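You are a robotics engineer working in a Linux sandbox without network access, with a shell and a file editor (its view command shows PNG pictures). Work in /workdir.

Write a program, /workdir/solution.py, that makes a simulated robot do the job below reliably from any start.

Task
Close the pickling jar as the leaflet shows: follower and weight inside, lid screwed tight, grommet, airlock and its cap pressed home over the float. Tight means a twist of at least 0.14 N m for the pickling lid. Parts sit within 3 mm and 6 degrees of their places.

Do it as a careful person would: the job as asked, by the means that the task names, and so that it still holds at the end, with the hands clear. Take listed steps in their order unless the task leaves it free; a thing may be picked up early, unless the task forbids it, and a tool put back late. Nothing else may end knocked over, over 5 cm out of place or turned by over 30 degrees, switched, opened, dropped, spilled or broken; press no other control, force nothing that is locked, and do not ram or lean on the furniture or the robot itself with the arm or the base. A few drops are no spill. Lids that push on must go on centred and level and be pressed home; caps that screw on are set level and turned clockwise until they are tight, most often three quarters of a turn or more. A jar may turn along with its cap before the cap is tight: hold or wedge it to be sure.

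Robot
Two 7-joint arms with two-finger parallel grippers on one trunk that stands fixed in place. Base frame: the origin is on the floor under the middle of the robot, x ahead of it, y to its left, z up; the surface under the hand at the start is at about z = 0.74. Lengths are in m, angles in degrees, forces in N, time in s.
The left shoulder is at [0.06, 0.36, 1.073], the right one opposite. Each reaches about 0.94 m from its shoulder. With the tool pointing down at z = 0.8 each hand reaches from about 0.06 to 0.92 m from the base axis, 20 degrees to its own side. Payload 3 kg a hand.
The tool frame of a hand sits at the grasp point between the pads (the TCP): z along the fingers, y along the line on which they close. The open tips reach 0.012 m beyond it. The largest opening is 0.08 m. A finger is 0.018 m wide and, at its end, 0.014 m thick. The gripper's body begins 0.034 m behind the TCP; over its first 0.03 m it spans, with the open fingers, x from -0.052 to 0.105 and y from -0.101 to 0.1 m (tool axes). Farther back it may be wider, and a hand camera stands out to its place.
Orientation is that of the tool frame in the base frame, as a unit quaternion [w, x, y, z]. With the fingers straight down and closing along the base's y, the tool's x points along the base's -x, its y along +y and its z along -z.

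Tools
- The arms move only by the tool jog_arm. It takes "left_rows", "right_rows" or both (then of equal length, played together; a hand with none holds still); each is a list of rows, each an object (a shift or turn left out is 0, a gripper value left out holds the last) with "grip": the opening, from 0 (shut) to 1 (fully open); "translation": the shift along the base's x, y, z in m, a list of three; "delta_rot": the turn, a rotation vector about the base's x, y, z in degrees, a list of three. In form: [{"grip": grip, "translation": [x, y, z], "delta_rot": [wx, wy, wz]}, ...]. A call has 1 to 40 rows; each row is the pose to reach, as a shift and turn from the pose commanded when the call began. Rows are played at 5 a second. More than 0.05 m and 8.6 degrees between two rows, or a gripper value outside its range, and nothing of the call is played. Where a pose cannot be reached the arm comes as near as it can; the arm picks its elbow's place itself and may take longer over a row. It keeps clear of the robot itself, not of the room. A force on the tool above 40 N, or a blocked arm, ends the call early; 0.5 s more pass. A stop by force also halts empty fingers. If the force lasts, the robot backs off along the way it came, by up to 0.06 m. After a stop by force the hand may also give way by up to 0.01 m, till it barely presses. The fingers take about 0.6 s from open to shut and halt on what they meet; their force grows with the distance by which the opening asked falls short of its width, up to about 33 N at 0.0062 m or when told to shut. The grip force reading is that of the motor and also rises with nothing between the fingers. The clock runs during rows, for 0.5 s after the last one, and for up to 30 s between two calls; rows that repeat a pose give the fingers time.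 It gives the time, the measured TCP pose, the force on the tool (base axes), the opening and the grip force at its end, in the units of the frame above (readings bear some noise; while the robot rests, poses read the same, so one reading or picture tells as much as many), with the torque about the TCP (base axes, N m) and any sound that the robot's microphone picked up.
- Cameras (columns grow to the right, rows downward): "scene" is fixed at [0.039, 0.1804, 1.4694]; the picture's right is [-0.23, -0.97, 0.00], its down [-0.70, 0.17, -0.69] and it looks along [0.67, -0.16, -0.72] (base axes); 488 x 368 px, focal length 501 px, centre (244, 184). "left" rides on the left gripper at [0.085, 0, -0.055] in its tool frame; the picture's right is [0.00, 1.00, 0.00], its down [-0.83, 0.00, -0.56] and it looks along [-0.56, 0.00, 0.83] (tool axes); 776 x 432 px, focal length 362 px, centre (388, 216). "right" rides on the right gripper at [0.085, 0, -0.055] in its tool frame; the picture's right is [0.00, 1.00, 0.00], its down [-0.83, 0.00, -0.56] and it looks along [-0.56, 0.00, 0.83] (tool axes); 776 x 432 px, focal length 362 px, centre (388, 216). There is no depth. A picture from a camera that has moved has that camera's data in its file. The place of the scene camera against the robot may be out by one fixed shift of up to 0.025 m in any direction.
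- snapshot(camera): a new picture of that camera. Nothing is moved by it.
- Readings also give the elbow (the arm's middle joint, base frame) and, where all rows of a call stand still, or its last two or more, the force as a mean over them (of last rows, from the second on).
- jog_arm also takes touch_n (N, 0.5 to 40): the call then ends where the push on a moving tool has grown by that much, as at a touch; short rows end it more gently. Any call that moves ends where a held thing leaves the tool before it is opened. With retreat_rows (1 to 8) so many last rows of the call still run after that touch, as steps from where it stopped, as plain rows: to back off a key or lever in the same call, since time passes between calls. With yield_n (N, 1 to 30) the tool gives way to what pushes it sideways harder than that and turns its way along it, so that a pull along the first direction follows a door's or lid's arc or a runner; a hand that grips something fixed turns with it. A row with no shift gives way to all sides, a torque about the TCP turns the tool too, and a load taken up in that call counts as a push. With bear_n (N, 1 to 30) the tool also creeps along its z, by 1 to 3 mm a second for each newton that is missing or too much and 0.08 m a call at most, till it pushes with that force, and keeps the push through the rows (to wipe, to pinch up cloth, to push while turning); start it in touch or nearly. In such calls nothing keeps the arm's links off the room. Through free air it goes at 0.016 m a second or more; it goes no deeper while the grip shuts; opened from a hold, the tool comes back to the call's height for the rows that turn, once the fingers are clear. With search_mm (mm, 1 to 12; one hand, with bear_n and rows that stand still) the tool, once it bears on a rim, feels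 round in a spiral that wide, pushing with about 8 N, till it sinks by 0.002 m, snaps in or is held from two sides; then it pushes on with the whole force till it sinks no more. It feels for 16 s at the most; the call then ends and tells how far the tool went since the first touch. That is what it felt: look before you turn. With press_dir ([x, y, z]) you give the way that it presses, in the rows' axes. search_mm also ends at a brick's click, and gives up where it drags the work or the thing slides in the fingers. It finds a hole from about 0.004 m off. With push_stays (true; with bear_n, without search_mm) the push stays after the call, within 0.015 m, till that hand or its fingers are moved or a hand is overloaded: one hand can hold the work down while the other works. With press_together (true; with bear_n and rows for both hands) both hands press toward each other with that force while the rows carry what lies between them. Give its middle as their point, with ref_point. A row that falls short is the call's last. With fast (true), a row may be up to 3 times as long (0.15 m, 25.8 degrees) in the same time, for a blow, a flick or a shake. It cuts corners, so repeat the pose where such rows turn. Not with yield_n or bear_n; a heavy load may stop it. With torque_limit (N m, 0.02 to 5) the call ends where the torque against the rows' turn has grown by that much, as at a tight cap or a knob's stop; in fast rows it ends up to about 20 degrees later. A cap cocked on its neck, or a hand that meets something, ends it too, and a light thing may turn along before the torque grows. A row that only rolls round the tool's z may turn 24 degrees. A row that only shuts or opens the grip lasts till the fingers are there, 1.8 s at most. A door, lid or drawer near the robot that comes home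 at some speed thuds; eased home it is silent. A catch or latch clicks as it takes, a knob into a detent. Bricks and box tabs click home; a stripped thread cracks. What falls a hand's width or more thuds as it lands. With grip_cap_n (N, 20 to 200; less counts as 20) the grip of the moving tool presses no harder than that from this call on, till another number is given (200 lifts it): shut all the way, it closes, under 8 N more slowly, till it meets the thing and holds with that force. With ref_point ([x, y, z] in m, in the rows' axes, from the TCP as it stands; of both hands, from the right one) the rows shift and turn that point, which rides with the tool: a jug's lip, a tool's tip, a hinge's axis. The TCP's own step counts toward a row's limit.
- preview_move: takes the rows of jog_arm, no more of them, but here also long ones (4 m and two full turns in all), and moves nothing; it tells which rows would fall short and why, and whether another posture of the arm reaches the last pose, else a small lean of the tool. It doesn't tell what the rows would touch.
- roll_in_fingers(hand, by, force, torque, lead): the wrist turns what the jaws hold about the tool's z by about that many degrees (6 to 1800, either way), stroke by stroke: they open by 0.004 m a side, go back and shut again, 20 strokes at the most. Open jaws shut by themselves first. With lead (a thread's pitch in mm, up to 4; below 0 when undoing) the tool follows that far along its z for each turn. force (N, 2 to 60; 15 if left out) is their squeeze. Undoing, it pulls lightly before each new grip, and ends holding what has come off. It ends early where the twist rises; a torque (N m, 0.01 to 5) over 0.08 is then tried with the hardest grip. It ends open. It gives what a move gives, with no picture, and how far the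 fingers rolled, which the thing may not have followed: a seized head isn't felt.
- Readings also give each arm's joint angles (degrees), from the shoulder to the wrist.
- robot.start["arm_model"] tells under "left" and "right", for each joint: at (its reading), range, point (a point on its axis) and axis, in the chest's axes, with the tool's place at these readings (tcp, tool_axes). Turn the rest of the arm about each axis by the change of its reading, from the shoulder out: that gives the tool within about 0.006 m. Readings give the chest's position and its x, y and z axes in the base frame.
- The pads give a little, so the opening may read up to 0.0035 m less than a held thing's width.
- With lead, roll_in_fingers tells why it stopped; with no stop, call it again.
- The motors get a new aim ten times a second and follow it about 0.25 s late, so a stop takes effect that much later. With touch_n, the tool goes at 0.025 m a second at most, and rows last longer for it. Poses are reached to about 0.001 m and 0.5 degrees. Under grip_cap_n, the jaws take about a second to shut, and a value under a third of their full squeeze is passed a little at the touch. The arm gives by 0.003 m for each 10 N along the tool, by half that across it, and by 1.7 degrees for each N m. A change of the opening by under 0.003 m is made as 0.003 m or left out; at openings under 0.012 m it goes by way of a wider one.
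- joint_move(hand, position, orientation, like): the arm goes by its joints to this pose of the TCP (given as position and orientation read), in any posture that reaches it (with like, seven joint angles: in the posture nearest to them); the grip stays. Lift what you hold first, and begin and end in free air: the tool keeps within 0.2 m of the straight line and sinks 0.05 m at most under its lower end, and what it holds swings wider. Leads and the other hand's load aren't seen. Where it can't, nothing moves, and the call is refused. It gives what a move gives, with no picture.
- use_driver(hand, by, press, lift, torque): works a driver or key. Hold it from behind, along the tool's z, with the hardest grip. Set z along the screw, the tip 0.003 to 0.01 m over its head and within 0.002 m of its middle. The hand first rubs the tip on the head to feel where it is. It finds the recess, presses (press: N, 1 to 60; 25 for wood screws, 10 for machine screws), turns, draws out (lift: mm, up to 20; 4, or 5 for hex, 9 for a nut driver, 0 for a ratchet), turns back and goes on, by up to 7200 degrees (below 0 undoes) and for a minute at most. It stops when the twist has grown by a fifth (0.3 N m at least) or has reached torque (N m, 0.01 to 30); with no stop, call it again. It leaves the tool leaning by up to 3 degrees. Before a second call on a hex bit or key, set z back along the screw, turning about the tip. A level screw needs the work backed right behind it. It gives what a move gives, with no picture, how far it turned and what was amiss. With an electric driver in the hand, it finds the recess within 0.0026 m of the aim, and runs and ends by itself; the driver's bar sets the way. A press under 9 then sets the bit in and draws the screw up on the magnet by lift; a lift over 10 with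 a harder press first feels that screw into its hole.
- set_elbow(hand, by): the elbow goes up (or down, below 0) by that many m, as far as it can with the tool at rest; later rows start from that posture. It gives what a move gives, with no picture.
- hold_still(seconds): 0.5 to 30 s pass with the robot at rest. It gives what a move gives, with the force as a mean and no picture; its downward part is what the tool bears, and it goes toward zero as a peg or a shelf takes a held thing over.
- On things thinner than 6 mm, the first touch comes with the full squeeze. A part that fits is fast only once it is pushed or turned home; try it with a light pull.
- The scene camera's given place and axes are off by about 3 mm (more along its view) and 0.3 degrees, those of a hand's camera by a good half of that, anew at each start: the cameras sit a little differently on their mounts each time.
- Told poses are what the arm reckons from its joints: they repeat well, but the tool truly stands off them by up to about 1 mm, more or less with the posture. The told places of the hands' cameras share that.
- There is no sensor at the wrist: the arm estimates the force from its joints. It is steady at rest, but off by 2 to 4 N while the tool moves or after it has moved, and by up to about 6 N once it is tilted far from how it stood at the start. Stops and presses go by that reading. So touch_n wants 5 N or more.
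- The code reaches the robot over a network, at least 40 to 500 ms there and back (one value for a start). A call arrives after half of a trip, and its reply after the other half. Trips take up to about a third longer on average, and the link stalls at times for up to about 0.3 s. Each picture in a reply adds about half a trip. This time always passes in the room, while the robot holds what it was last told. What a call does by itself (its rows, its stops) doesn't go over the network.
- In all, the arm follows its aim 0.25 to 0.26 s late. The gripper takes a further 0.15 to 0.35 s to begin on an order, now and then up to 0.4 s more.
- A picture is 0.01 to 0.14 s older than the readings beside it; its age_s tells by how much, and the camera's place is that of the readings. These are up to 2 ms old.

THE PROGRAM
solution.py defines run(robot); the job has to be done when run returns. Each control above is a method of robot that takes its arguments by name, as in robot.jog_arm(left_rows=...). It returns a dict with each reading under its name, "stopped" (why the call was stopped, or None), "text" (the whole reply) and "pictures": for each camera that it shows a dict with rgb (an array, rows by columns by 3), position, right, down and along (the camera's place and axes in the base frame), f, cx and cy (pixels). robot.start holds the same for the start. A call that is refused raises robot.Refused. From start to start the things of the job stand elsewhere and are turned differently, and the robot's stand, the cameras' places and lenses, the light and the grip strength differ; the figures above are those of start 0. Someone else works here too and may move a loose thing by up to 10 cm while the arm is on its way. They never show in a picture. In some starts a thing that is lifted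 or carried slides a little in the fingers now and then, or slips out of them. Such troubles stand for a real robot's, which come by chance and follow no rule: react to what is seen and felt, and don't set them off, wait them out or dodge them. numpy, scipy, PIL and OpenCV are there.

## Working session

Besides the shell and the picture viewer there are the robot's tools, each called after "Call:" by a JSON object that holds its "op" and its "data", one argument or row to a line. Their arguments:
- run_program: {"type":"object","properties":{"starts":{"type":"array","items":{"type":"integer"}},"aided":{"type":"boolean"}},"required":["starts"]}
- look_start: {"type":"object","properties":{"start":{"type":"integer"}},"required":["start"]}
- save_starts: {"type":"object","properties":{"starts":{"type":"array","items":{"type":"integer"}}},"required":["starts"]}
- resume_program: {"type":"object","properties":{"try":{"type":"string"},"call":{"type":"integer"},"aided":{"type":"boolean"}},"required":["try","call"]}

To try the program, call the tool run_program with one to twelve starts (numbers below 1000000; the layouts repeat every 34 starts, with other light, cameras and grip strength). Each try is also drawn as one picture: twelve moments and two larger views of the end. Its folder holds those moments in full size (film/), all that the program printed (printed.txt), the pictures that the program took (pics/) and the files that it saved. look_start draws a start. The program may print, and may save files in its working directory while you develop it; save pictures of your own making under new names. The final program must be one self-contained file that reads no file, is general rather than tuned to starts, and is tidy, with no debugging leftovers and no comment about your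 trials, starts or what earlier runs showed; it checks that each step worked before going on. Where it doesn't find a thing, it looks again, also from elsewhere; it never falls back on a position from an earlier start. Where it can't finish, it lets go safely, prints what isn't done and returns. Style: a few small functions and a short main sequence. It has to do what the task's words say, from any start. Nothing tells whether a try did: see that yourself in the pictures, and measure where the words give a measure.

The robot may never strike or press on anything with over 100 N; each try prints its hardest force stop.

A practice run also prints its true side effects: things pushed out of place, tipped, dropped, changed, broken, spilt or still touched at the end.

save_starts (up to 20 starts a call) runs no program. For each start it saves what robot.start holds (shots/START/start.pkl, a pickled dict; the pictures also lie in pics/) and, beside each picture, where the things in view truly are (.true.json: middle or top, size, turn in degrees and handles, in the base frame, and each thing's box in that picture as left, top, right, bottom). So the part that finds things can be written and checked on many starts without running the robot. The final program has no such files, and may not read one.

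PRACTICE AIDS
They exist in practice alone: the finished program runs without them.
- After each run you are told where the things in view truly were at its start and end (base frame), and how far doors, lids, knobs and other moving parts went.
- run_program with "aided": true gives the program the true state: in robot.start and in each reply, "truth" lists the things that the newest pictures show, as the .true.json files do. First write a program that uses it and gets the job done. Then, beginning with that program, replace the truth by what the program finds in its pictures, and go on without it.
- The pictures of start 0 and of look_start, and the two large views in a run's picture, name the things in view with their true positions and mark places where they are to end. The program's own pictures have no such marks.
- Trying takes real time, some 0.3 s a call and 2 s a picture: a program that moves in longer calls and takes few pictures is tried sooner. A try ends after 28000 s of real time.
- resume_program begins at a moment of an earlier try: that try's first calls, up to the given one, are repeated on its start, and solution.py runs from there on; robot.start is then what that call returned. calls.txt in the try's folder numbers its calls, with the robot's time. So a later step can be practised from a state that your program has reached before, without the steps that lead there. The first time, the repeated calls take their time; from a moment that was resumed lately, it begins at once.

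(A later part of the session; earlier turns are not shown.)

```bash
cd /workdir; cat src/1_facts.py src/3_moving.py
```

```text
"""Close the pickling jar: follower, weight, lid, grommet, airlock, float and cap, in the leaflet's order."""
import copy
from collections import namedtuple
from contextlib import suppress
from functools import cache
from itertools import product

import cv2
import numpy as np
from scipy.optimize import minimize
from scipy.spatial.transform import Rotation as Rot

TABLE = 0.74
TRAVEL = 1.03
UP = np.array([0.0, 0.0, 1.0])

# Every part is a solid of revolution; lengths in this table are in mm.
# profile: its (radius, height) corners. colour: ranges of hue, saturation and brightness against the table.
# grip: its width, and the height at which it is held. base: the part that it is lined up with.
# mouth, seat: the height of its foot over the table as it begins to go in, and when it is in place.
Part = namedtuple('Part', 'profile colour grip base mouth seat')
PARTS = dict(
    jar=Part([(0, 0), (42, 2), (42, 89), (40.5, 93), (38.4, 96.6), (33, 101.5), (27, 105.5), (27.05, 140),
              (23.65, 140), (23.65, 108), (0, 108)],
             ((20, 52), (0.13, 9), (-9, 9)), (57.5, 131), None, 0, 0),
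    follower=Part([(0, 0), (21, 0), (21.85, 3.2), (6, 3.2), (6, 28.5), (4.5, 30), (0, 30)],
                  ((-180, 180), (0, 0.06), (0.05, 9)), (12, 26), 'jar', 140, 108),
    weight=Part([(6.7, 0), (19, 0), (21, 2), (21, 16), (19, 18), (8.7, 18), (6.7, 16)],
                ((172, 195), (0.13, 9), (-9, 9)), (42, 16), 'follower', 140, 111.3),
    lid=Part([(27.5, 0), (30.7, 0), (30, 16.3), (12.2, 16.3), (12, 22.1), (8.7, 22.1), (8, 13), (27.5, 13)],
             ((152, 174), (0.13, 9), (-9, 0.1)), (62, 12), 'jar', 140, 127),
    grommet=Part([(4.5, 0), (7, 0), (8, 1), (8, 8), (13.05, 8), (13.05, 17), (12, 18), (6, 18), (4.5, 16.5)],
                 ((-52, -22), (0.42, 9), (-9, 9)), (26, 16), 'lid', 149, 141),
    airlock=Part([(0, 0), (4.5, 0), (4.5, 16.2), (17, 16.2), (17, 66), (14.5, 66), (14.5, 19), (4, 19), (4, 57),
                  (3, 58), (0, 58)],
                 ((115, 170), (0.045, 0.22), (0, 9)), (34, 54), 'grommet', 159, 143),
    float=Part([(7.8, 0), (10.08, 0), (10.08, 29), (9, 30), (0, 30), (0, 28), (7.8, 28)],
               ((-100, -65), (0.45, 9), (-9, 9)), (20, 28), 'airlock', 209, 174),
    cap=Part([(17.8, 0), (20.5, 0), (20.5, 11.5), (19.5, 12.5), (0, 12.5), (0, 9), (17.8, 9)],
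             ((-18, 12), (0.45, 9), (-9, 9)), (41, 11), 'airlock', 209, 200))
ORDER = list(PARTS)
# The angles from upright at which a fallen part comes to rest.
LEANS = dict(follower=[123], weight=[90], lid=[90, 180], grommet=[54, 90, 180], airlock=[90, 180],
             float=[90, 180], cap=[90, 180])
# How many degrees off such an angle, or off upright, a part may be let go and still settle there.
SWAY = dict(jar=10, follower=45, weight=45, lid=45, grommet=22, airlock=8, float=22, cap=45)
PUSH_FITS = ['grommet', 'airlock', 'cap']
PITCH = 0.0042  # of the lid's thread
RIM = 2 / 3  # a part with more than this share of its way still to go stands on the rim
BLOCK_RADIUS, BLOCK_HEIGHT, BLOCK_FLOOR = 0.043, 0.02, 0.004  # the block that the airlock stands in
LEAFLET_WIDTH, LEAFLET_HEIGHT, LEAFLET_LEAN = 0.42, 0.265, 30
TABLE_COLOUR = ((55, 85), (0.17, 0.34), (-9, 9))
PAPER_COLOUR = ((-180, 180), (0, 0.08), (-0.1, 9))

# The stretch of table that is searched, as a grid of cells.
CELL = 0.003
GRID = np.stack(np.meshgrid(np.arange(0.18, 1.06, CELL), np.arange(-0.5, 0.5, CELL), indexing='ij'), -1)


class Trouble(Exception):
    """A step did not work."""


class Balk(Trouble):
    """The arm did not take an order, or did not get where it was told to."""


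def size(name):
    """A part's radius and height in m."""
    return np.max(PARTS[name].profile, 0) / 1000


def bulk(name):
    """The radius and height of upright cylinders that together enclose a part."""
    return dict(jar=[(0.042, 0.1), (0.028, 0.14)], lid=[(0.0307, 0.0163), (0.0122, 0.0221)]).get(name, [size(name)])


def underside(name, lean):
    """How far a part reaches below its foot when it leans by this angle."""
    return np.max(np.array(PARTS[name].profile) @ [abs(np.sin(np.radians(lean))), -np.cos(np.radians(lean))]) / 1000


def entry(name):
    """How far a part goes in, from the mouth to its seat."""
    return (PARTS[name].mouth - PARTS[name].seat) / 1000


def resting(name, xy):
    """The foot of a loose thing at this place on the table."""
    return np.array([*xy[:2], TABLE + (BLOCK_FLOOR if name == 'airlock' else 0)])


def level(height):
    """The search grid as points at this height."""
    return np.dstack([GRID, np.full(GRID.shape[:2], height)])


def apart(a, b):
    """The distance between places, seen from above."""
    return np.linalg.norm(a[..., :2] - b[..., :2], axis=-1)


def unit(vector):
    return vector / np.linalg.norm(vector)


# ---------------------------------------------------------------- moving

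def attitude(yaw, tilt=0.0):
    """The tool pointing down, its camera looking along yaw; tilt raises the camera's side."""
    return Rot.from_euler('yz', [180 + tilt, yaw], degrees=True)


def box(x, y, z, step=0.012):
    sides = [np.linspace(low, high, int((high - low) / step) + 2) for low, high in (x, y, z)]
    return np.stack(np.meshgrid(*sides), -1).reshape(-1, 3)


@cache
def fingers(opening):
    """Points on the fingers in tool axes: tip and shank of each."""
    half = opening / 2
    tip = box((-0.01, 0.01), (half, half + 0.015), (-0.006, 0.013))
    shank = np.vstack([tip[tip[:, 2] < 0], box((-0.012, 0.012), (half + 0.005, half + 0.034), (-0.034, -0.028))])
    return [piece * [1, side, 1] for side in (1, -1) for piece in (tip, shank)]


PAD, TIP = 0.0035, 0.0125  # the pads' middle and the finger tips, beyond the TCP
HAND = np.vstack([box((-0.023, 0.023), (-0.104, 0.104), (-0.045, -0.034)),
                  box((-0.034, 0.034), (-0.104, 0.104), (-0.125, -0.07), 0.02),
                  box((-0.054, -0.03), (-0.015, 0.015), (-0.082, -0.044), 0.02),
                  box((0.074, 0.112), (-0.015, 0.015), (-0.084, -0.047), 0.02)])
UPPER_ARM, FOREARM, STRETCH = 0.327, 0.393, 0.717
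HUB = 0.207  # from the TCP back to the wrist's last joint

# A thing in the fingers: its foot in tool axes, the tool's tilt that sets it upright, where it came from,
# and the angle from upright at which it is to be left.
Hold = namedtuple('Hold', 'name offset tilt origin lean', defaults=[0])


class Arm:
    """One arm: its readings, its moves and its camera."""

    def __init__(self, robot, side):
        start, model = robot.start, robot.start['arm_model'][side]
        self.robot, self.side = robot, side
        self.shoulder = np.array(start['chest position']) + np.array(model['point'][1]) @ start['chest axes']
        self.pan, self.sense = np.sign([model['axis'][joint][2] for joint in (0, 6)])
        self.rolls = np.sort(self.sense * np.array(model['range'][6])) + [20, -20]
        self.sideways = 90 * np.sign(self.rolls.sum())
        self.correction, self.calibrated, self.hold, self.snaps = np.zeros(3), False, None, 0
        self.read(start)

    def bearing(self, point):
        return np.degrees(np.arctan2(point[1] - self.shoulder[1], point[0] - self.shoulder[0]))

    def read(self, reply):
        self.pos, self.twist = np.array(reply[self.side + '_position']), reply[self.side + '_wrist_torque'][2]
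        self.width, self.pinch = reply[self.side + '_width'], reply[self.side + '_grasp_force']
        self.turn = Rot.from_quat(np.roll(reply[self.side + '_orientation'], -1))
        x, y, _ = self.turn.as_matrix().T
        wound = self.bearing(self.pos) + self.sense * reply[self.side + '_joint angles'][6]
        self.yaw = wound + (np.degrees(np.arctan2(-y[0], y[1])) - wound + 180) % 360 - 180
        self.tilt = np.degrees(np.arcsin(x[2]))

    def ask(self, control, **arguments):
        """Call the robot. Keeps count of the push fits that are heard to snap home or to pop apart."""
        try:
            reply = getattr(self.robot, control)(**arguments)
        except self.robot.Refused as refusal:
            raise Balk(refusal) from refusal
        if control != 'snapshot':
            self.read(reply)
        heard = reply.get('heard') or ''
        self.snaps += heard.count('snap') - heard.count('pop')
        if self.hold and ('left the tool' in (reply.get('stopped') or '') or 'thud' in heard):
            name, self.hold = self.hold.name, None
            raise Trouble(f'the {name} slipped out of the fingers')
        return reply

    def jog(self, rows, **options):
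        """Play rows. Returns why they were stopped, if they were."""
        return self.ask('jog_arm', **{self.side + '_rows': rows}, **options)['stopped']

    def move(self, pos, yaw=None, tilt=None, opening=None, step=0.03, dwell=0, **options):
        """Go straight to a pose. Returns why the move was stopped, if it was."""
        begin = np.array([self.yaw, self.tilt])
        turn = np.array([0 if yaw is None else yaw - self.yaw, 0 if tilt is None else tilt - self.tilt])
        shift = np.array(pos) - self.pos
        count = int(max(np.linalg.norm(shift) / step, np.linalg.norm(turn) / 7.5)) + 1
        if count + dwell > 40:
            return (self.move(self.pos + shift / 2, *(begin + turn / 2), opening, step, **options)
                    or self.move(pos, *(begin + turn), opening, step, dwell, **options))
        grip = {} if opening is None else {'grip': min(opening / 0.08, 1.0)}
        rows = [{'translation': list(t * shift), **grip,
                 'delta_rot': list((attitude(*(begin + t * turn)) * self.turn.inv()).as_rotvec(degrees=True))}
                for t in np.arange(1, count + 1) / count]
        return self.jog(rows + rows[-1:] * dwell, **options)

    def go(self, pos, yaw, tilt, **options):
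        """A move that has to arrive without meeting anything."""
        stopped = self.move(pos, yaw, tilt, **options)
        if stopped or np.linalg.norm(self.pos - pos) > 0.02 or (attitude(yaw, tilt) * self.turn.inv()).magnitude() > 0.2:
            raise Balk(f'the {self.side} hand did not get to its place')

    def rise(self, height, **options):
        if self.pos[2] < height - 0.005 and self.move([*self.pos[:2], height], **options):
            raise Trouble(f'the {self.side} hand cannot rise')

    def travel(self, pos, yaw, tilt=0.0, opening=None, over=TRAVEL):
        """Go up, across and warily down to a pose. A short way above the jar's height needs no climb."""
        short = apart(pos, self.pos) < 0.06 and min(pos[2], self.pos[2]) > TABLE + size('jar')[1]
        height = max(pos[2], self.pos[2] if short else over)
        self.rise(height)
        self.go([*pos[:2], height], yaw, tilt, opening=opening)
        if pos[2] < height - 0.002:
            self.go(pos, yaw, tilt, step=0.02, touch_n=15)

    def lower(self, pos, yaw, tilt, approach=0.012):
        """Come down in shrinking steps, each of which takes out the error of the last. True if it got there."""
        for height in (approach, 0.5 * approach, 0.2 * approach, 0):
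            if self.move(pos + UP * height, yaw, tilt, step=0.005, touch_n=7):
                return False
        return np.linalg.norm(self.pos - pos) < 0.004

    def swing(self, pos, yaw, tilt=0.0):
        """Go high over the table by the joints, which also raises an elbow that has crept aside."""
        self.rise(TRAVEL)
        if self.pos[2] < TRAVEL + 0.04:
            self.go(self.pos + 0.06 * (UP + unit(self.shoulder - self.pos)), self.yaw, self.tilt)
        bearing, orientation = self.bearing(pos), np.roll(attitude(yaw, tilt).as_quat(), 1)
        try:
            stopped = self.ask('joint_move', hand=self.side, position=list(pos), orientation=list(orientation),
                               like=[self.pan * bearing, 0, 0, 110, 0, 70, self.sense * (yaw - bearing)])['stopped']
        except Balk:
            via = pos - HUB * (attitude(yaw, tilt).apply(UP) + UP)
            stopped = self.move(via, self.yaw, 0) or self.move(via, yaw, 0) or self.move(pos, yaw, tilt)
        if stopped:
            raise Trouble(f'the {self.side} hand met something on its way')

    def face(self, point, yaw, tilt):
        """Swing toward a point, staying well within reach."""
        way = (point - self.shoulder) * [1, 1, 0]
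        hub = self.shoulder + way * min(1, 0.55 / np.linalg.norm(way)) + (HUB + 0.02) * UP
        self.swing(hub + attitude(yaw, tilt).apply(HUB * UP), yaw, tilt)

    def park(self):
        home = self.shoulder + [0.19, 0.06 * np.sign(self.shoulder[1]), 0.23]
        if np.linalg.norm(self.pos - home) > 0.02:
            self.swing(home, 0)

    def grip(self, opening, force=200):
        self.jog([{'grip': min(opening / 0.08, 1.0)}] * 2, grip_cap_n=force)

    def let_go(self):
        self.hold = None
        self.grip(self.width + 0.014)
        self.rise(self.pos[2] + 0.035, step=0.008)

    def placing(self, foot, yaw):
        """The pose in which the held thing is at this place, as near to its lean as the hand can tilt."""
        name, offset, upright, _, lean = self.hold
        for tilt in np.linspace(upright - np.sign(upright) * lean, 0, 100):
            pos = UP * underside(name, upright - tilt) - attitude(yaw, tilt).apply(offset)
            if pos[2] + attitude(yaw, tilt).apply(HAND)[:, 2].min() > 0.002:
                break
        return foot + (pos * UP if lean else pos), yaw, tilt

    def look(self):
        self.ask('hold_still', seconds=0.5)
        picture = self.ask('snapshot', camera=self.side)['pictures'][self.side]
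        hidden = [self.pos + self.turn.apply(piece) for piece in fingers(self.width)]
        return View(picture, self.turn.apply(self.correction), hidden)

    def joints(self, pos, along):
        """The wrist and the raised elbow for a tool that points along this way."""
        hub, elbow = pos - HUB * along, self.shoulder
        for _ in range(2):
            wrist = hub + 0.088 * unit(elbow - hub - along * ((elbow - hub) @ along))
            way, span = unit(self.shoulder - wrist), np.linalg.norm(self.shoulder - wrist)
            ahead = min((FOREARM ** 2 - UPPER_ARM ** 2 + span ** 2) / (2 * span), FOREARM)
            elbow = wrist + ahead * way + unit(UP - way * way[2]) * np.sqrt(FOREARM ** 2 - ahead ** 2)
        return wrist, elbow

    def slack(self, pos, along=-UP):
        """How much farther the arm could stretch and the wrist bend back, at this pose and on the way down to it."""
        wrists = [self.joints(np.array([*pos[:2], z]), along)[0] for z in (pos[2], TRAVEL)]
        bend = (pos - HUB * along - wrists[0]) @ unit((pos - self.shoulder) * [1, 1, 0]) + 0.03
        return min(STRETCH - np.linalg.norm(wrists - self.shoulder, axis=1).max(), bend)

    def balls(self, pos, along):
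        """Middles and radii of balls that fill the wrist and the forearm, which bulge on the inner side."""
        wrist, elbow = self.joints(pos, along)
        back = unit(elbow - wrist)
        inner = unit(np.cross(back, along)) * np.sign(self.shoulder[1])
        middles = [*(pos - np.outer([0.15, HUB, HUB + 0.04], along)), wrist + 0.04 * inner, wrist + 0.08 * inner,
                   wrist + 0.06 * back + 0.085 * inner, wrist + 0.12 * back + 0.085 * inner]
        radii = np.r_[0.05, 0.05, 0.065, 0.06, 0.06, 0.045, 0.045, [0.065] * 9]
        return np.vstack([middles, np.linspace(wrist, elbow, 9)]), radii
```

```bash
cd /workdir; cat src/4_bench.py
```

```text
# ---------------------------------------------------------------- knowing where things are, and planning

ROOM = 0.005  # the room that a hand should have on all sides
TILTS = (0, 12, 20, 25, 30, 38, -12, -20)
STOOP = -25  # gripped with this tilt, a lying part can be tipped the farthest
STATIONS = ([((0.40, 0.02, 1.2), -15, 10), ((0.42, 0.04, 1.2), -90, 22), ((0.64, 0.02, 1.17), -90, 22),
             ((0.62, 0.15, 1.17), -140, 15)],
            [((0.45, -0.1, 1.15), -110, 30), ((0.7, 0.15, 1.12), -60, 15), ((0.45, 0.2, 1.15), -30, 20)])
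VIVID_FIRST = ('float', 'cap', 'grommet', 'lid', 'weight', 'jar', 'airlock', 'follower')

Grasp = namedtuple('Grasp', 'gap arm yaw tilt')


def opening_for(name):
    return PARTS[name].grip[0] / 1000 + 0.016


def skew(yaw, axis):
    """How far the line on which the fingers close is from square to this axis."""
    return abs(attitude(yaw).apply([0, 1, 0]) @ axis)


def grasp_point(name, foot, yaw, tilt):
    """The TCP for holding an upright thing; a tilted pad is raised by what its corner dips."""
    dip = 0.009 * (np.cos(np.radians(tilt)) + abs(np.sin(np.radians(tilt))) - 1)
    return foot + UP * (PARTS[name].grip[1] / 1000 + dip) - attitude(yaw, tilt).apply(UP * PAD)


class Bench:
    """The table as last seen: the feet of the jar and of the loose parts, the leaflet, and what is on the jar."""

    def __init__(self, robot):
        self.arms = [Arm(robot, 'left'), Arm(robot, 'right')]
        self.arm, self.stack, self.feet, self.fallen = self.arms[0], ['jar'], {}, {}
        self.leaflet = self.block = self.inland = self.handled = None

    def use(self, arm):
        """Give the table to this arm."""
        for other in self.arms:
            if other is not arm:
                other.park()
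        self.arm = arm
        return arm

    def seat(self, name):
        return self.feet['jar'] + UP * PARTS[name].seat / 1000

    def snaps(self):
        return sum(arm.snaps for arm in self.arms)

    def survey(self):
        """Look over the whole table, from more places if something is missing. Returns the views."""
        held = {arm.hold.name: arm.hold.origin for arm in self.arms if arm.hold}
        wanted = [name for name in VIVID_FIRST if name not in self.stack[1:] and name not in held]
        arm, views, before = self.use(self.arms[0]), [], self.feet
        arm.rise(TRAVEL)
        if not arm.hold:
            arm.grip(0.08)
        for stations in STATIONS:
            for station in stations:
                arm.swing(*station)
                views.append(arm.look())
            self.inland, self.leaflet, self.feet = find_table(views), find_leaflet(views) or self.leaflet, dict(held)
            if all([self.locate(name, views) for name in wanted]) and self.leaflet:
                break
        if 'airlock' in self.feet and 'airlock' not in held:
            self.block = resting('block', self.feet['airlock'])
        if 'jar' not in self.feet:
            self.feet = before
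            raise Trouble('the jar is not to be seen')
        return views

    def locate(self, name, views, near=None):
        """Find a thing anywhere, or close to a foot, and note its place."""
        height = TABLE + size(name)[1] * dict(follower=0.1, jar=0.5).get(name, 0.75)
        foot = resting(name, spot(name, views, height, size(name)[0], self.vacant())[0]) if near is None else near
        search = 35 if near is None and name == 'jar' else 12
        loads = self.loads() if name == 'jar' else [()]
        seen = clearest(match(name, views, foot, (search, search, 0, 0), load=load) for load in loads)
        found = seen.clarity > (0.25 if search > 12 else 0.36) and (name == 'jar' or seen.colour > 0.2)
        if found:
            self.feet[name] = seen.foot
        return found

    def seek(self, name, views):
        """The middle of a part that may lie anywhere, also on top of other things."""
        middle, best = None, 0.1
        propped = np.any([apart(GRID, base) < radius for base, radius, _ in self.columns(name)], 0)
        for height in TABLE + np.arange(0.005, 0.22, 0.005):
            in_sight = sum(view.plan(view.open, height) for view in views) > min(len(views) - 0.5, 2.5)
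            no_picture = self.leaflet_gap(level(height)) > min(0.7 * (height - TABLE), 0.04)
            allowed = in_sight & no_picture & (propped | (height < TABLE + 0.042))
            xy, score = spot(name, views, height, max(size(name) * [1, 0.45]), allowed)
            if score > best:
                middle, best = np.r_[xy, height], score
        if middle is None:
            raise Trouble(f'the {name} is not to be found')
        return middle

    def loads(self):
        """What the jar may bear: the parts in place, without or with the next one, which may stand proud."""
        fixed = [(name, PARTS[name].seat) for name in self.stack[1:]]
        return [fixed] + [[*fixed, (name, PARTS[name].seat + proud)]
                          for name in ORDER[len(self.stack):][:1] for proud in (0, 3, 6)]

    def vacant(self):
        """The grid cells on which nothing is known to stand."""
        taken = [apart(GRID, foot) < size(name)[0] + 0.005 for name, foot in self.feet.items()]
        return ~np.any([*taken, self.leaflet_gap(level(TABLE)) < 0.005], 0)

    def leaflet_gap(self, points):
        if not self.leaflet:
            return np.ones(points.shape[:-1])
        edge, facing = self.leaflet
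        offset, height, lean = points[..., :2] - edge, points[..., 2] - TABLE, np.radians(LEAFLET_LEAN)
        return np.max([offset @ facing * np.cos(lean) + height * np.sin(lean), height - LEAFLET_HEIGHT,
                       abs(offset @ [-facing[1], facing[0]]) - LEAFLET_WIDTH / 2], 0)

    def columns(self, name):
        """All but the named thing as upright cylinders: foot, radius, height."""
        feet = {other: foot for other, foot in self.feet.items() if other not in (name, *self.stack)}
        feet.update({other: self.seat(other) for other in self.stack if name != 'jar'})
        things = [(foot, *column) for other, foot in feet.items() for column in bulk(other)]
        return things + ([] if self.block is None else [(self.block, BLOCK_RADIUS, BLOCK_HEIGHT)])

    def floor(self, name, point):
        """The height of what lies under a point of the named thing."""
        tops = [base[2] + height for base, radius, height in self.columns(name) if apart(base, point) < radius]
        return max([TABLE] + [top for top in tops if top < point[2]])

    def room(self, name, foot):
        """The room round a thing's own body at this foot."""
        gaps = [apart(foot, base) - radius for base, radius, _ in self.columns(name)]
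        return min(self.leaflet_gap(foot), *gaps) - size(name)[0]

    def gap(self, name, foot, arm, yaw, tilt):
        """The least room round the hand and arm as they hold the thing there; below 0 if that can't be."""
        pos, turn = grasp_point(name, foot, yaw, tilt), attitude(yaw, tilt)
        slack = arm.slack(pos, turn.apply(UP))
        return slack if slack < 0 else min(slack, self.clearance(name, arm, pos, turn))

    def clearance(self, name, arm, pos, turn):
        """How near the hand and arm come at this pose to the table, or to any thing but the named one."""
        hand = pos + turn.apply(np.vstack([HAND, *fingers(opening_for(name))]))
        balls, radii = arm.balls(pos, turn.apply(UP))
        points, gaps = np.vstack([hand, balls]), []
        for base, radius, height in self.columns(name):
            out, over = apart(points, base) - radius, points[:, 2] - base[2] - height
            gaps.append(np.where((out > 0) & (over > 0), np.hypot(out, over), np.maximum(out, over)))
        gaps = np.min([*gaps, self.leaflet_gap(points)], 0) - np.r_[np.zeros(len(hand)), radii]
        return min(gaps.min(), hand[:len(HAND), 2].min() - TABLE, (balls[:, 2] - radii).min() - TABLE)

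    def passage(self, arm, pos, yaw, tilt):
        """The lowest height at which the held thing can go straight to over this pose with room to spare, or None."""
        name = arm.hold.name
        way = [(xy, attitude(*angles)) for xy, angles in np.linspace([arm.pos[:2], (arm.yaw, arm.tilt)],
                                                                     [pos[:2], (yaw, tilt)], 25)]
        for height in np.arange(pos[2], TRAVEL + 0.015, 0.015):
            if all(self.clearance(name, arm, np.r_[xy, height], turn) > 0.015 + 0.7 * max(size(name))
                   and arm.slack(np.r_[xy, height], turn.apply(UP)) > 0 for xy, turn in way):
                return height
        return None

    def grasps(self, name, foot, arms, tilts=(0,)):
        """All ways to grip a thing across its axis."""
        for tilt, arm in product(tilts, arms):
            rolls = arm.rolls if abs(tilt) < 45 else arm.sideways + np.array([-36, 37])  # the wrist's limits
            for yaw in arm.bearing(foot) + np.arange(*rolls, 9):
                if name not in self.fallen or skew(yaw, self.fallen[name]) < 0.4:
                    yield Grasp(self.gap(name, foot, arm, yaw, tilt), arm, yaw, tilt)

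    def tilts(self, name):
        """The tilts to grip a thing with; once the airlock is on it, the jar can only be taken from the side."""
        return (80,) if name == 'jar' and 'grommet' in self.stack and 'airlock' not in self.feet else TILTS

    def best_grasp(self, name, arms, tilts=(0,)):
        """The roomiest grasp; of like ones that with the arm in use, and with the least roll and tilt."""
        def merit(grasp):
            roll = grasp.yaw - grasp.arm.bearing(self.feet[name])
            return (min(grasp.gap, 0.015) + 0.02 * min(grasp.gap, 0.04) + 0.003 * (grasp.arm is self.arm)
                    - 1e-5 * abs(roll) - 1e-4 * abs(grasp.tilt))
        return max(self.grasps(name, self.feet[name], arms, tilts), key=merit)

    def reaching(self, room):
        """The arms that can work over the jar with the tool upright and with this much reach to spare."""
        return [arm for arm in self.arms if arm.slack(self.seat('lid')) > room]

    def builders(self):
        """The arms to work over the jar with, that in use first."""
        arms = self.reaching(ROOM) or self.reaching(0)
        if not arms:
            raise Trouble('the jar is out of reach')
        return sorted(arms, key=lambda arm: arm is not self.arm)

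    def imagine(self, **changes):
        other = copy.copy(self)
        vars(other).update(changes)
        return other

    def hindrance(self, name, room=ROOM):
        """At a thing's turn: 0 if it can be used where it stands, 1 if it has to be moved first, else 2."""
        then = self.imagine(stack=ORDER[:max(ORDER.index(name), 1)])

        def fits(arms, tilts):
            return any(grasp.gap > room for grasp in then.grasps(name, self.feet[name], arms, tilts))

        if name in self.fallen:
            return 0 if fits(self.arms, TILTS) else 2
        if self.reaching(room) if name == 'jar' else fits(self.reaching(ROOM), (0,)):
            return 0
        return 1 if name != 'airlock' and fits(self.arms, self.tilts(name)) else 2

    def places(self, name, origin):
        """The free places for a thing, from its origin outward."""
        cells = np.vstack([origin[:2], GRID[::5, ::5][self.inland[::5, ::5] > size(name)[0] + 0.03]])
        cells = cells[np.argsort(apart(cells, origin))][:150 if name == 'jar' else None]
        return (foot for foot in np.c_[cells, np.full(len(cells), TABLE)] if self.room(name, foot) > 2 * ROOM)

    def clearing(self, name, arm):
        """The place ahead of the arm that lies farthest from all things and from the table's edge."""
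        cells, inland = level(TABLE)[::5, ::5].reshape(-1, 3), self.inland[::5, ::5].ravel()
        rooms = [min(self.room(name, foot), 2 * arm.slack(foot)) if inside and abs(arm.bearing(foot)) < 45 else -1
                 for foot, inside in zip(cells, inland)]
        return cells[np.argmax(np.minimum(rooms, inland - size(name)[0]))]

    def landing(self, name, foot, arm, yaw, tilt):
        """A roomy yaw, near this one if can be, at which the arm can leave the thing at this foot, or None."""
        gaps = {grasp.yaw: grasp.gap for grasp in self.grasps(name, foot, [arm], [tilt])}
        end = max(gaps, key=lambda option: min(gaps[option], 4 * ROOM) - 1e-5 * abs(option - yaw))
        if name == 'jar':  # it is carried just over the table
            path = zip(np.linspace(self.feet[name], foot, 8)[1:], np.linspace(yaw, end, 8)[1:])
            if any(min(self.room(name, at), self.gap(name, at, arm, turn, tilt)) < ROOM for at, turn in path):
                return None
        return end if gaps[end] > ROOM else None

    def lifters(self, name):
        """The arms that can stand a fallen part up; the airlock stands only in its block."""
        return [arm for arm in self.arms
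                if name != 'airlock' or self.landing(name, self.block, arm, 0, STOOP + 90) is not None]

    def laying(self, name, foot, arm, tilt):
        """A yaw at which the arm can leave the held part lying there with room for a better grip, or None."""
        if self.room(name, foot) < size(name)[1] / 2:
            return None
        regrips = list(self.grasps(name, foot, self.lifters(name), [STOOP]))
        ways = [(min(grasp.gap, again.gap - ROOM), grasp.yaw) for grasp in self.grasps(name, foot, [arm], [tilt])
                for again in regrips if np.cos(np.radians(again.yaw - grasp.yaw)) * np.sign(arm.hold.tilt) > 0.99]
        gap, yaw = max(ways, default=(0, None))
        return yaw if gap > ROOM else None

    def plan_shift(self, target, room):
        """A move that eases the target and hinders nothing else: the thing, its grasp, its new foot and yaw."""
        grade = self.hindrance(target)
        if not grade:
            return None
        grades = {name: self.hindrance(name) for name in self.feet}
        for name in sorted(self.feet, key=lambda name: apart(self.feet[name], self.feet[target]) + (name == 'jar')):
            if not self.worth_moving(name, target, grade, room):
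                continue
            grasp = self.best_grasp(name, self.arms, self.tilts(name))
            for foot in self.places(name, self.feet[name]) if grasp.gap > ROOM else ():
                moved = self.imagine(feet={**self.feet, name: foot})
                if moved.hindrance(target, room) < grade:
                    yaw = self.landing(name, foot, *grasp[1:])
                    if yaw is not None and all(moved.hindrance(other) <= grades[other] for other in grades):
                        return name, grasp, foot, yaw
        return None

    def worth_moving(self, name, target, grade, room):
        if name == 'jar':
            return target == 'jar' or grade == 2
        without = self.imagine(feet={other: foot for other, foot in self.feet.items() if other != name})
        return name != 'airlock' and (name == target or without.hindrance(target, room) < grade)
```

```bash
cd /workdir; cat src/5_job.py
```

```text
# ---------------------------------------------------------------- taking and leaving

def hover(bench, name, foot, grasp):
    """Bring the open hand over a thing."""
    gap, arm, yaw, tilt = grasp
    if gap < 0:
        raise Trouble(f'no hand can get at the {name}')
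    bench.use(arm).face(foot, yaw, tilt)
    arm.travel(grasp_point(name, foot, yaw, tilt) + 0.05 * UP, yaw, tilt, opening_for(name))


def seize(name, foot, grasp):
    """Come down on a thing and grip it; the soft grommet only so far that it pushes back."""
    _, arm, yaw, tilt = grasp
    width = PARTS[name].grip[0] / 1000
    if not arm.lower(grasp_point(name, foot, yaw, tilt), yaw, tilt):
        raise Trouble(f'the fingers did not get down to the {name}')
    for opening in (width - 0.004, width - 0.007) if name == 'grommet' else (0,):
        arm.grip(opening, 200 if name in ('jar', 'lid') else 20)
        if arm.pinch > 2 and abs(arm.width - width) < 0.007:
            return
    raise Trouble(f'the fingers missed the {name}')


def take(bench, name, grasp):
    """Look at the thing from close by, grip it and lift it a little."""
    arm, bench.handled = grasp.arm, name
    hover(bench, name, bench.feet[name], grasp)
    if not bench.locate(name, [arm.look()], bench.feet[name]):
        raise Trouble(f'the {name} is not where it was')
    foot = bench.feet[name]
    seize(name, foot, grasp)
    arm.hold = Hold(name, arm.turn.inv().apply(foot - arm.pos), grasp.tilt, foot)
    arm.rise(arm.pos[2] + 0.015, step=0.008)


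def check_hold(arm, view):
    """Measure how the part sits in the fingers now. False if it can't be made out."""
    name, offset, tilt, *_ = arm.hold
    upright = arm.turn * attitude(0, tilt).inv()
    soft = name == 'grommet'
    squeeze = min((1000 * arm.width + 0.8) / PARTS[name].grip[0], 1) if soft else 1
    seen = clearest((match(name, [view], arm.pos + arm.turn.apply(offset), (play, 1.5, 8, 9), upright, squeeze)
                     for play in ((0, 6) if soft else (6,))), margin=0.25)
    if seen.clarity < 0.4 and seen.colour < 0.05:
        arm.hold = None
        raise Trouble(f'the {name} is no longer in the fingers')
    if seen.clarity > 0.5:
        lean = (upright.inv() * seen.turn).as_rotvec(degrees=True)[1]
        arm.hold = arm.hold._replace(offset=arm.turn.inv().apply(seen.foot - arm.pos), tilt=tilt - lean)
    return seen.clarity > 0.5


def carry(bench, arm, pos, yaw, tilt=0.0):
    """Bring the held thing to a pose: low over the table, where a fall does little harm, or else by a high swing."""
    if height := bench.passage(arm, pos, yaw, tilt):
        with suppress(Balk):
            return arm.travel(pos, yaw, tilt, over=height)
    arm.face(pos, yaw, tilt)
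    arm.travel(pos, yaw, tilt)


def feel_in(arm, place, yaw, depth):
    """Lower the held thing till it touches; if that is on the rim of its hole, feel round. True if it went in."""
    def on_rim():
        return arm.pos[2] - arm.placing(place, yaw)[0][2] > (RIM * depth or 0.01)

    if arm.lower(*arm.placing(place + (depth + 0.003) * UP, yaw)):
        arm.move(*arm.placing(place - 0.002 * UP, yaw), step=0.002, touch_n=6)
    if on_rim():
        arm.jog([{}] * 3, bear_n=8, search_mm=3, press_dir=list(-UP))
    return not on_rim()


def set_down(bench, arm, foot, yaw):
    name = arm.hold.name
    if name == 'jar':
        arm.move(*arm.placing(foot + 0.015 * UP, yaw), step=0.008, touch_n=15)
    else:
        carry(bench, arm, *arm.placing(foot + 0.04 * UP, yaw))
        check_hold(arm, arm.look())
    if not feel_in(arm, foot, yaw, BLOCK_HEIGHT - BLOCK_FLOOR if foot[2] > TABLE + 0.001 else 0):
        raise Trouble(f'the {name} does not come down to rest')
    arm.let_go()
    bench.feet[name] = foot


def put_back(bench, arm):
    """Leave the held thing near where it came from: upright if can be, else lying ready for a better grip."""
    name, _, upright, origin, _ = arm.hold
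    for lean in (0, *LEANS.get(name, ())):
        arm.hold = arm.hold._replace(lean=lean)
        pos, _, tilt = arm.placing(0 * UP, 0)
        if abs(abs(upright - tilt) - lean) > SWAY[name]:
            continue
        lift = UP * (pos[2] - grasp_point(name, 0 * UP, 0, tilt)[2] + ROOM)
        for foot in bench.places(name, origin) if lean or name != 'airlock' else [resting(name, bench.block)]:
            yaw = (bench.laying(name, foot + lift, arm, tilt) if lean else
                   bench.landing(name, foot + lift, arm, arm.bearing(foot) + arm.sideways, tilt))
            if yaw is not None:
                return set_down(bench, bench.use(arm), foot, yaw)
    raise Trouble(f'there is no free place for the {name}')


def shift(bench, name, grasp, foot, yaw):
    take(bench, name, grasp)
    set_down(bench, grasp.arm, foot, yaw)


def clear_way(bench):
    """Move things till an upright hand can use each of them when its turn comes."""
    for _ in range(8):
        plans = (bench.plan_shift(name, room) for name in ORDER if name in bench.feet for room in (0.014, 0.008))
        plan = next(filter(None, plans), None)
        if not plan:
            break
        shift(bench, *plan)


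# ---------------------------------------------------------------- setting things right

def look_round(bench, name, middle):
    """Pictures of a part from up to four sides, each from as low as there is room."""
    arm, views = max(bench.arms, key=lambda arm: arm.slack(middle) + 0.03 * arm.calibrated), []
    for yaw in arm.bearing(middle) + np.linspace(*arm.rolls, 4):
        for tilt, height in product(TILTS, np.arange(0, 0.2, 0.02)):
            if bench.gap(name, middle + UP * (height + 0.04), arm, yaw, tilt) > 2 * ROOM:
                hover(bench, name, middle + UP * height, Grasp(0, arm, yaw, tilt))
                views.append(arm.look())
                break
    return views


def inspect(bench, name, overview, last_axis):
    """Look closely at a part. Returns how it lies, unless it stands on the table or over its seat."""
    views = look_round(bench, name, bench.seek(name, overview))
    views += overview if len(views) < 2 else []
    seen = match_fallen(name, views, bench.seek(name, views), last_axis)
    if seen.clarity < 0.25 or seen.colour < 0.2:
        raise Trouble(f'the {name} is not to be found')
    bench.feet.pop(name, None)
    lean = np.degrees(np.arccos(np.clip(seen.turn.apply(UP)[2], -1, 1)))
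    height = seen.foot[2] - underside(name, lean) - TABLE
    if lean < 1 and height < 0.009:
        bench.feet[name] = resting(name, seen.foot)
    elif lean > 1 or name != ORDER[len(bench.stack)] or apart(seen.foot, bench.feet['jar']) > 0.007:
        return seen._replace(foot=seen.foot - UP * height * (height < 0.006))
    return None


def stand_up(bench, name, seen):
    """Grip a fallen part and tip it toward upright; if it is hemmed in, make room instead. Returns its new axis."""
    def upright(grasp):
        x, _, z = attitude(grasp.yaw, grasp.tilt).inv().apply(axis)
        return np.degrees(np.arctan2(x, -z))

    def merit(grasp):
        left = max(upright(grasp) - 55, -25 - upright(grasp), 40 * (grasp.arm not in lifters)) + 0.05 * abs(grasp.tilt)
        return min(grasp.gap, ROOM), 200 * min(grasp.gap, 0.03) - left - 200 * skew(grasp.yaw, axis) ** 2

    axis, lifters = seen.turn.apply(UP), bench.lifters(name)
    pad = seen.foot + 0.7 * size(name)[1] * axis
    floor = bench.floor(name, pad)
    foot = np.array([*pad[:2], max(pad[2], floor + 0.011) - PARTS[name].grip[1] / 1000])
    scene = bench.imagine(feet={**bench.feet, name: foot}, fallen={name: axis})
    if floor == TABLE and (plan := scene.plan_shift(name, 0.014) or scene.plan_shift(name, 0.008)):
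        shift(bench, *plan)
        return UP
    grasp = max(scene.grasps(name, foot, bench.arms, (*TILTS, STOOP)), key=merit)
    if axis[2] < -0.9:  # held toward the side that will rise, it can be tipped farther
        foot += attitude(grasp.yaw).apply([np.clip(grasp.gap, 0, 0.006), 0, 0])
    arm, bench.handled = grasp.arm, name
    hover(bench, name, foot, grasp)
    seize(name, foot, grasp)
    offset = arm.turn.inv().apply(seen.foot - arm.pos) * [1, 0, 1]
    arm.hold = Hold(name, offset, upright(grasp), bench.clearing(name, arm))
    put_back(bench, arm)
    return (arm.turn * attitude(0, upright(grasp)).inv()).apply(UP)


def recover(bench):
    """Get the hands free, look at everything anew, and stand up the part last handled if it has fallen."""
    name, axis = bench.handled, UP
    if not bench.arm.hold:
        bench.arm.let_go()
    for _ in range(8):
        views = bench.survey()
        holder = next((arm for arm in bench.arms if arm.hold), None)
        if holder:
            put_back(bench, holder)
        elif name not in (None, *bench.stack) and (seen := inspect(bench, name, views, axis)):
            axis = stand_up(bench, name, seen)
        else:
            return
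    raise Trouble(f'the {name} does not stay upright')


# ---------------------------------------------------------------- working over the jar

def view_jar(bench, arm, name, roll):
    """A picture of the jar from a little to its side, high enough for this part to pass under the hand."""
    jar = bench.feet['jar']
    yaw, above = arm.bearing(jar) + roll, bench.seat(name) + UP * (entry(name) + size(name)[1] + 0.035)
    aside = above - attitude(yaw).apply([0.025, 0, 0])
    pos = aside if bench.use(arm).slack(aside) > 0 else above
    if arm.hold:
        carry(bench, arm, pos, yaw)
    else:
        if apart(arm.pos, jar) > 0.1:
            arm.face(jar, yaw, 0)
        arm.travel(pos, yaw, opening=0.08)
    view = arm.look()
    if not bench.locate('jar', [view], jar):
        raise Trouble('the jar is not where it was')
    return view


def calibrate(bench, arm, name):
    """Find out once how the camera sits on its hand, by looking at the jar from four sides."""
    if arm.calibrated:
        return
    rows, values = [], []
    for roll in np.linspace(*arm.rolls, 4):
        view = view_jar(bench, arm, name, roll)
        rows.extend(np.c_[-arm.turn.as_matrix(), np.eye(3)[:, :2]])
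        values.extend(match('jar', [view], bench.feet['jar'], (4, 4, 3, 0), load=bench.loads()[0]).foot - UP * TABLE)
    solution = np.linalg.lstsq(rows, values, rcond=None)[0]
    if abs(rows @ solution - values).max() > 0.003:
        raise Trouble('the views of the jar disagree')
    arm.correction, arm.calibrated = solution[:3], True
    bench.feet['jar'] = resting('jar', solution[3:])


def line_up(bench, arm, name):
    """Measure the held part and its place in one picture. Returns the place."""
    view, base = view_jar(bench, arm, name, arm.sideways), PARTS[name].base
    if not check_hold(arm, view):
        raise Trouble(f'the {name} has shifted in the fingers')
    seen = match(base, [view], bench.seat(base), (4, 4, 0, 0))
    if seen.clarity < 0.5:
        raise Trouble(f'the {base} is not to be seen')
    return seen.foot + bench.seat(name) - bench.seat(base)


def drop_in(arm, place, yaw, depth):
    """Lower the held part till the finger tips are just over the rim round it. True if nothing was in its way."""
    pos, yaw, tilt = arm.placing(place, yaw)
    return arm.lower(np.array([*pos[:2], place[2] + depth + TIP + 0.002]), yaw, tilt, approach=0.024)


def put_on(bench, name):
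    """Fetch a part, bring it into its place as far as the fingers can follow, and let it go."""
    grasp = bench.best_grasp(name, bench.builders())
    arm = grasp.arm
    take(bench, name, grasp)
    for _ in range(3):
        place = line_up(bench, arm, name)
        if (feel_in if name in FASTENING else drop_in)(arm, place, arm.yaw, entry(name)):
            del bench.feet[name]
            return arm.let_go()
        arm.rise(arm.pos[2] + 0.03, step=0.008)
    raise Trouble(f'the {name} does not go in')


def find_on_jar(bench, arm, name):
    """The foot of a part that was left on the jar, from two sides."""
    views = [view_jar(bench, arm, name, roll) for roll in (0, arm.sideways)]
    seen = match(name, views, bench.seat(name) + entry(name) / 2 * UP, (7, 7, 500 * entry(name) + 3, 0))
    if seen.clarity < 0.5 or seen.colour < 0.3:
        raise Trouble(f'the {name} is not to be seen')
    return seen.foot


def felt_twist(arm):
    """The twist that the fingers hold: what the wrist's reading loses when they open."""
    held = arm.twist
    arm.grip(0.08)
    return held - arm.twist


def screw(bench, arm, name, foot):
    """One clockwise stroke, bearing down to hold the jar. True once the lid takes a firm twist step after step."""
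    first, *yaws = arm.bearing(foot) + np.arange(arm.rolls[1], arm.rolls[0], -15)
    pos, loose = grasp_point(name, foot, first, 0), 360 * (foot[2] - bench.seat(name)[2] - 0.0007) / PITCH
    twists = []
    arm.travel(pos + 0.03 * UP, first, opening=0.08)
    if not arm.lower(pos, first, 0):
        raise Trouble('the fingers did not get down to the lid')
    for yaw in yaws:
        if arm.width > 0.07:
            arm.grip(0)
        arm.go(arm.pos, yaw, 0, dwell=3, bear_n=25)
        if first - yaw > loose:
            twists.append(felt_twist(arm))
        if sum(twists[-3:]) > 0.6:
            break
    arm.let_go()
    return sum(twists[-3:]) > 0.6


def press(bench, arm, name, foot):
    """Push on the part with the finger tips, a little harder each time. True once it has snapped home."""
    top, yaw, snaps = foot + UP * (size(name)[1] + TIP), arm.yaw, PUSH_FITS.index(name) + 1
    arm.travel(top + 0.025 * UP, yaw, opening=0.02 if name == 'airlock' else 0)
    if arm.lower(top + 0.004 * UP, yaw, 0):
        arm.move(top - 0.012 * UP, yaw, 0, step=0.002, touch_n=6)
    way = 0.12 * unit((arm.shoulder - top) * [1, 1, 0]) - UP  # a loaded hand gives outward
    for depth in np.arange(0.005, 0.024, 0.002):
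        if bench.snaps() >= snaps or arm.jog([{'translation': list(t * depth * way)} for t in (0.5, 1, 1, 0.5, 0)]):
            break
    arm.rise(arm.pos[2] + 0.035, step=0.008)
    return bench.snaps() >= snaps


FASTENING = dict(lid=screw, grommet=press, airlock=press, cap=press)


def secure(bench, name):
    """Look at a part on the jar and work on it till it is down in its seat and fast."""
    fast, bench.handled = name not in FASTENING, name
    for _ in range(7):
        arm = bench.builders()[0]
        foot = find_on_jar(bench, arm, name)
        proud = foot[2] - bench.seat(name)[2]
        if fast and proud < 0.003:
            return
        if name in FASTENING and proud < RIM * entry(name):
            fast = FASTENING[name](bench, arm, name, foot)
        else:
            bench.feet[name] = foot
            put_on(bench, name)
    raise Trouble(f'the {name} does not go home')


# ---------------------------------------------------------------- the job

def install(bench, name):
    """Get one part into its place, starting afresh after any trouble. True if it is there."""
    for attempt in range(10):
        try:
            if attempt or not bench.feet:
                recover(bench)
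            for arm in bench.reaching(ROOM):
                calibrate(bench, arm, name)
            clear_way(bench)
            for arm in reversed(bench.builders()):
                calibrate(bench, arm, name)
            if name in bench.feet:
                put_on(bench, name)
            secure(bench, name)
            bench.stack.append(name)
            return True
        except Trouble as trouble:
            print(f'Trouble with the {name}: {trouble}')
    return False


def lay_down(bench, arm):
    """Leave the held thing on a free stretch of table, however it sits in the fingers."""
    foot = bench.clearing(arm.hold.name, arm)
    yaw = arm.bearing(foot)
    bench.use(arm).face(foot, yaw, 0)
    arm.travel(foot + UP * (size(arm.hold.name).sum() + TIP), yaw)
    arm.move(foot + UP * TIP, step=0.005, touch_n=6)
    arm.let_go()


def withdraw(bench):
    """Put down what is held and take the hands away."""
    for arm in bench.arms:
        try:
            if arm.hold:
                lay_down(bench, arm)
            elif arm is bench.arm:
                arm.let_go()
            arm.park()
        except Trouble as trouble:
            print(f'The {arm.side} hand is not clear: {trouble}')


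def run(robot):
    bench = Bench(robot)
    done = all(install(bench, name) for name in ORDER[1:])
    withdraw(bench)
    print('The jar is closed.' if done else 'Not done: ' + ', '.join(ORDER[len(bench.stack):]))
```

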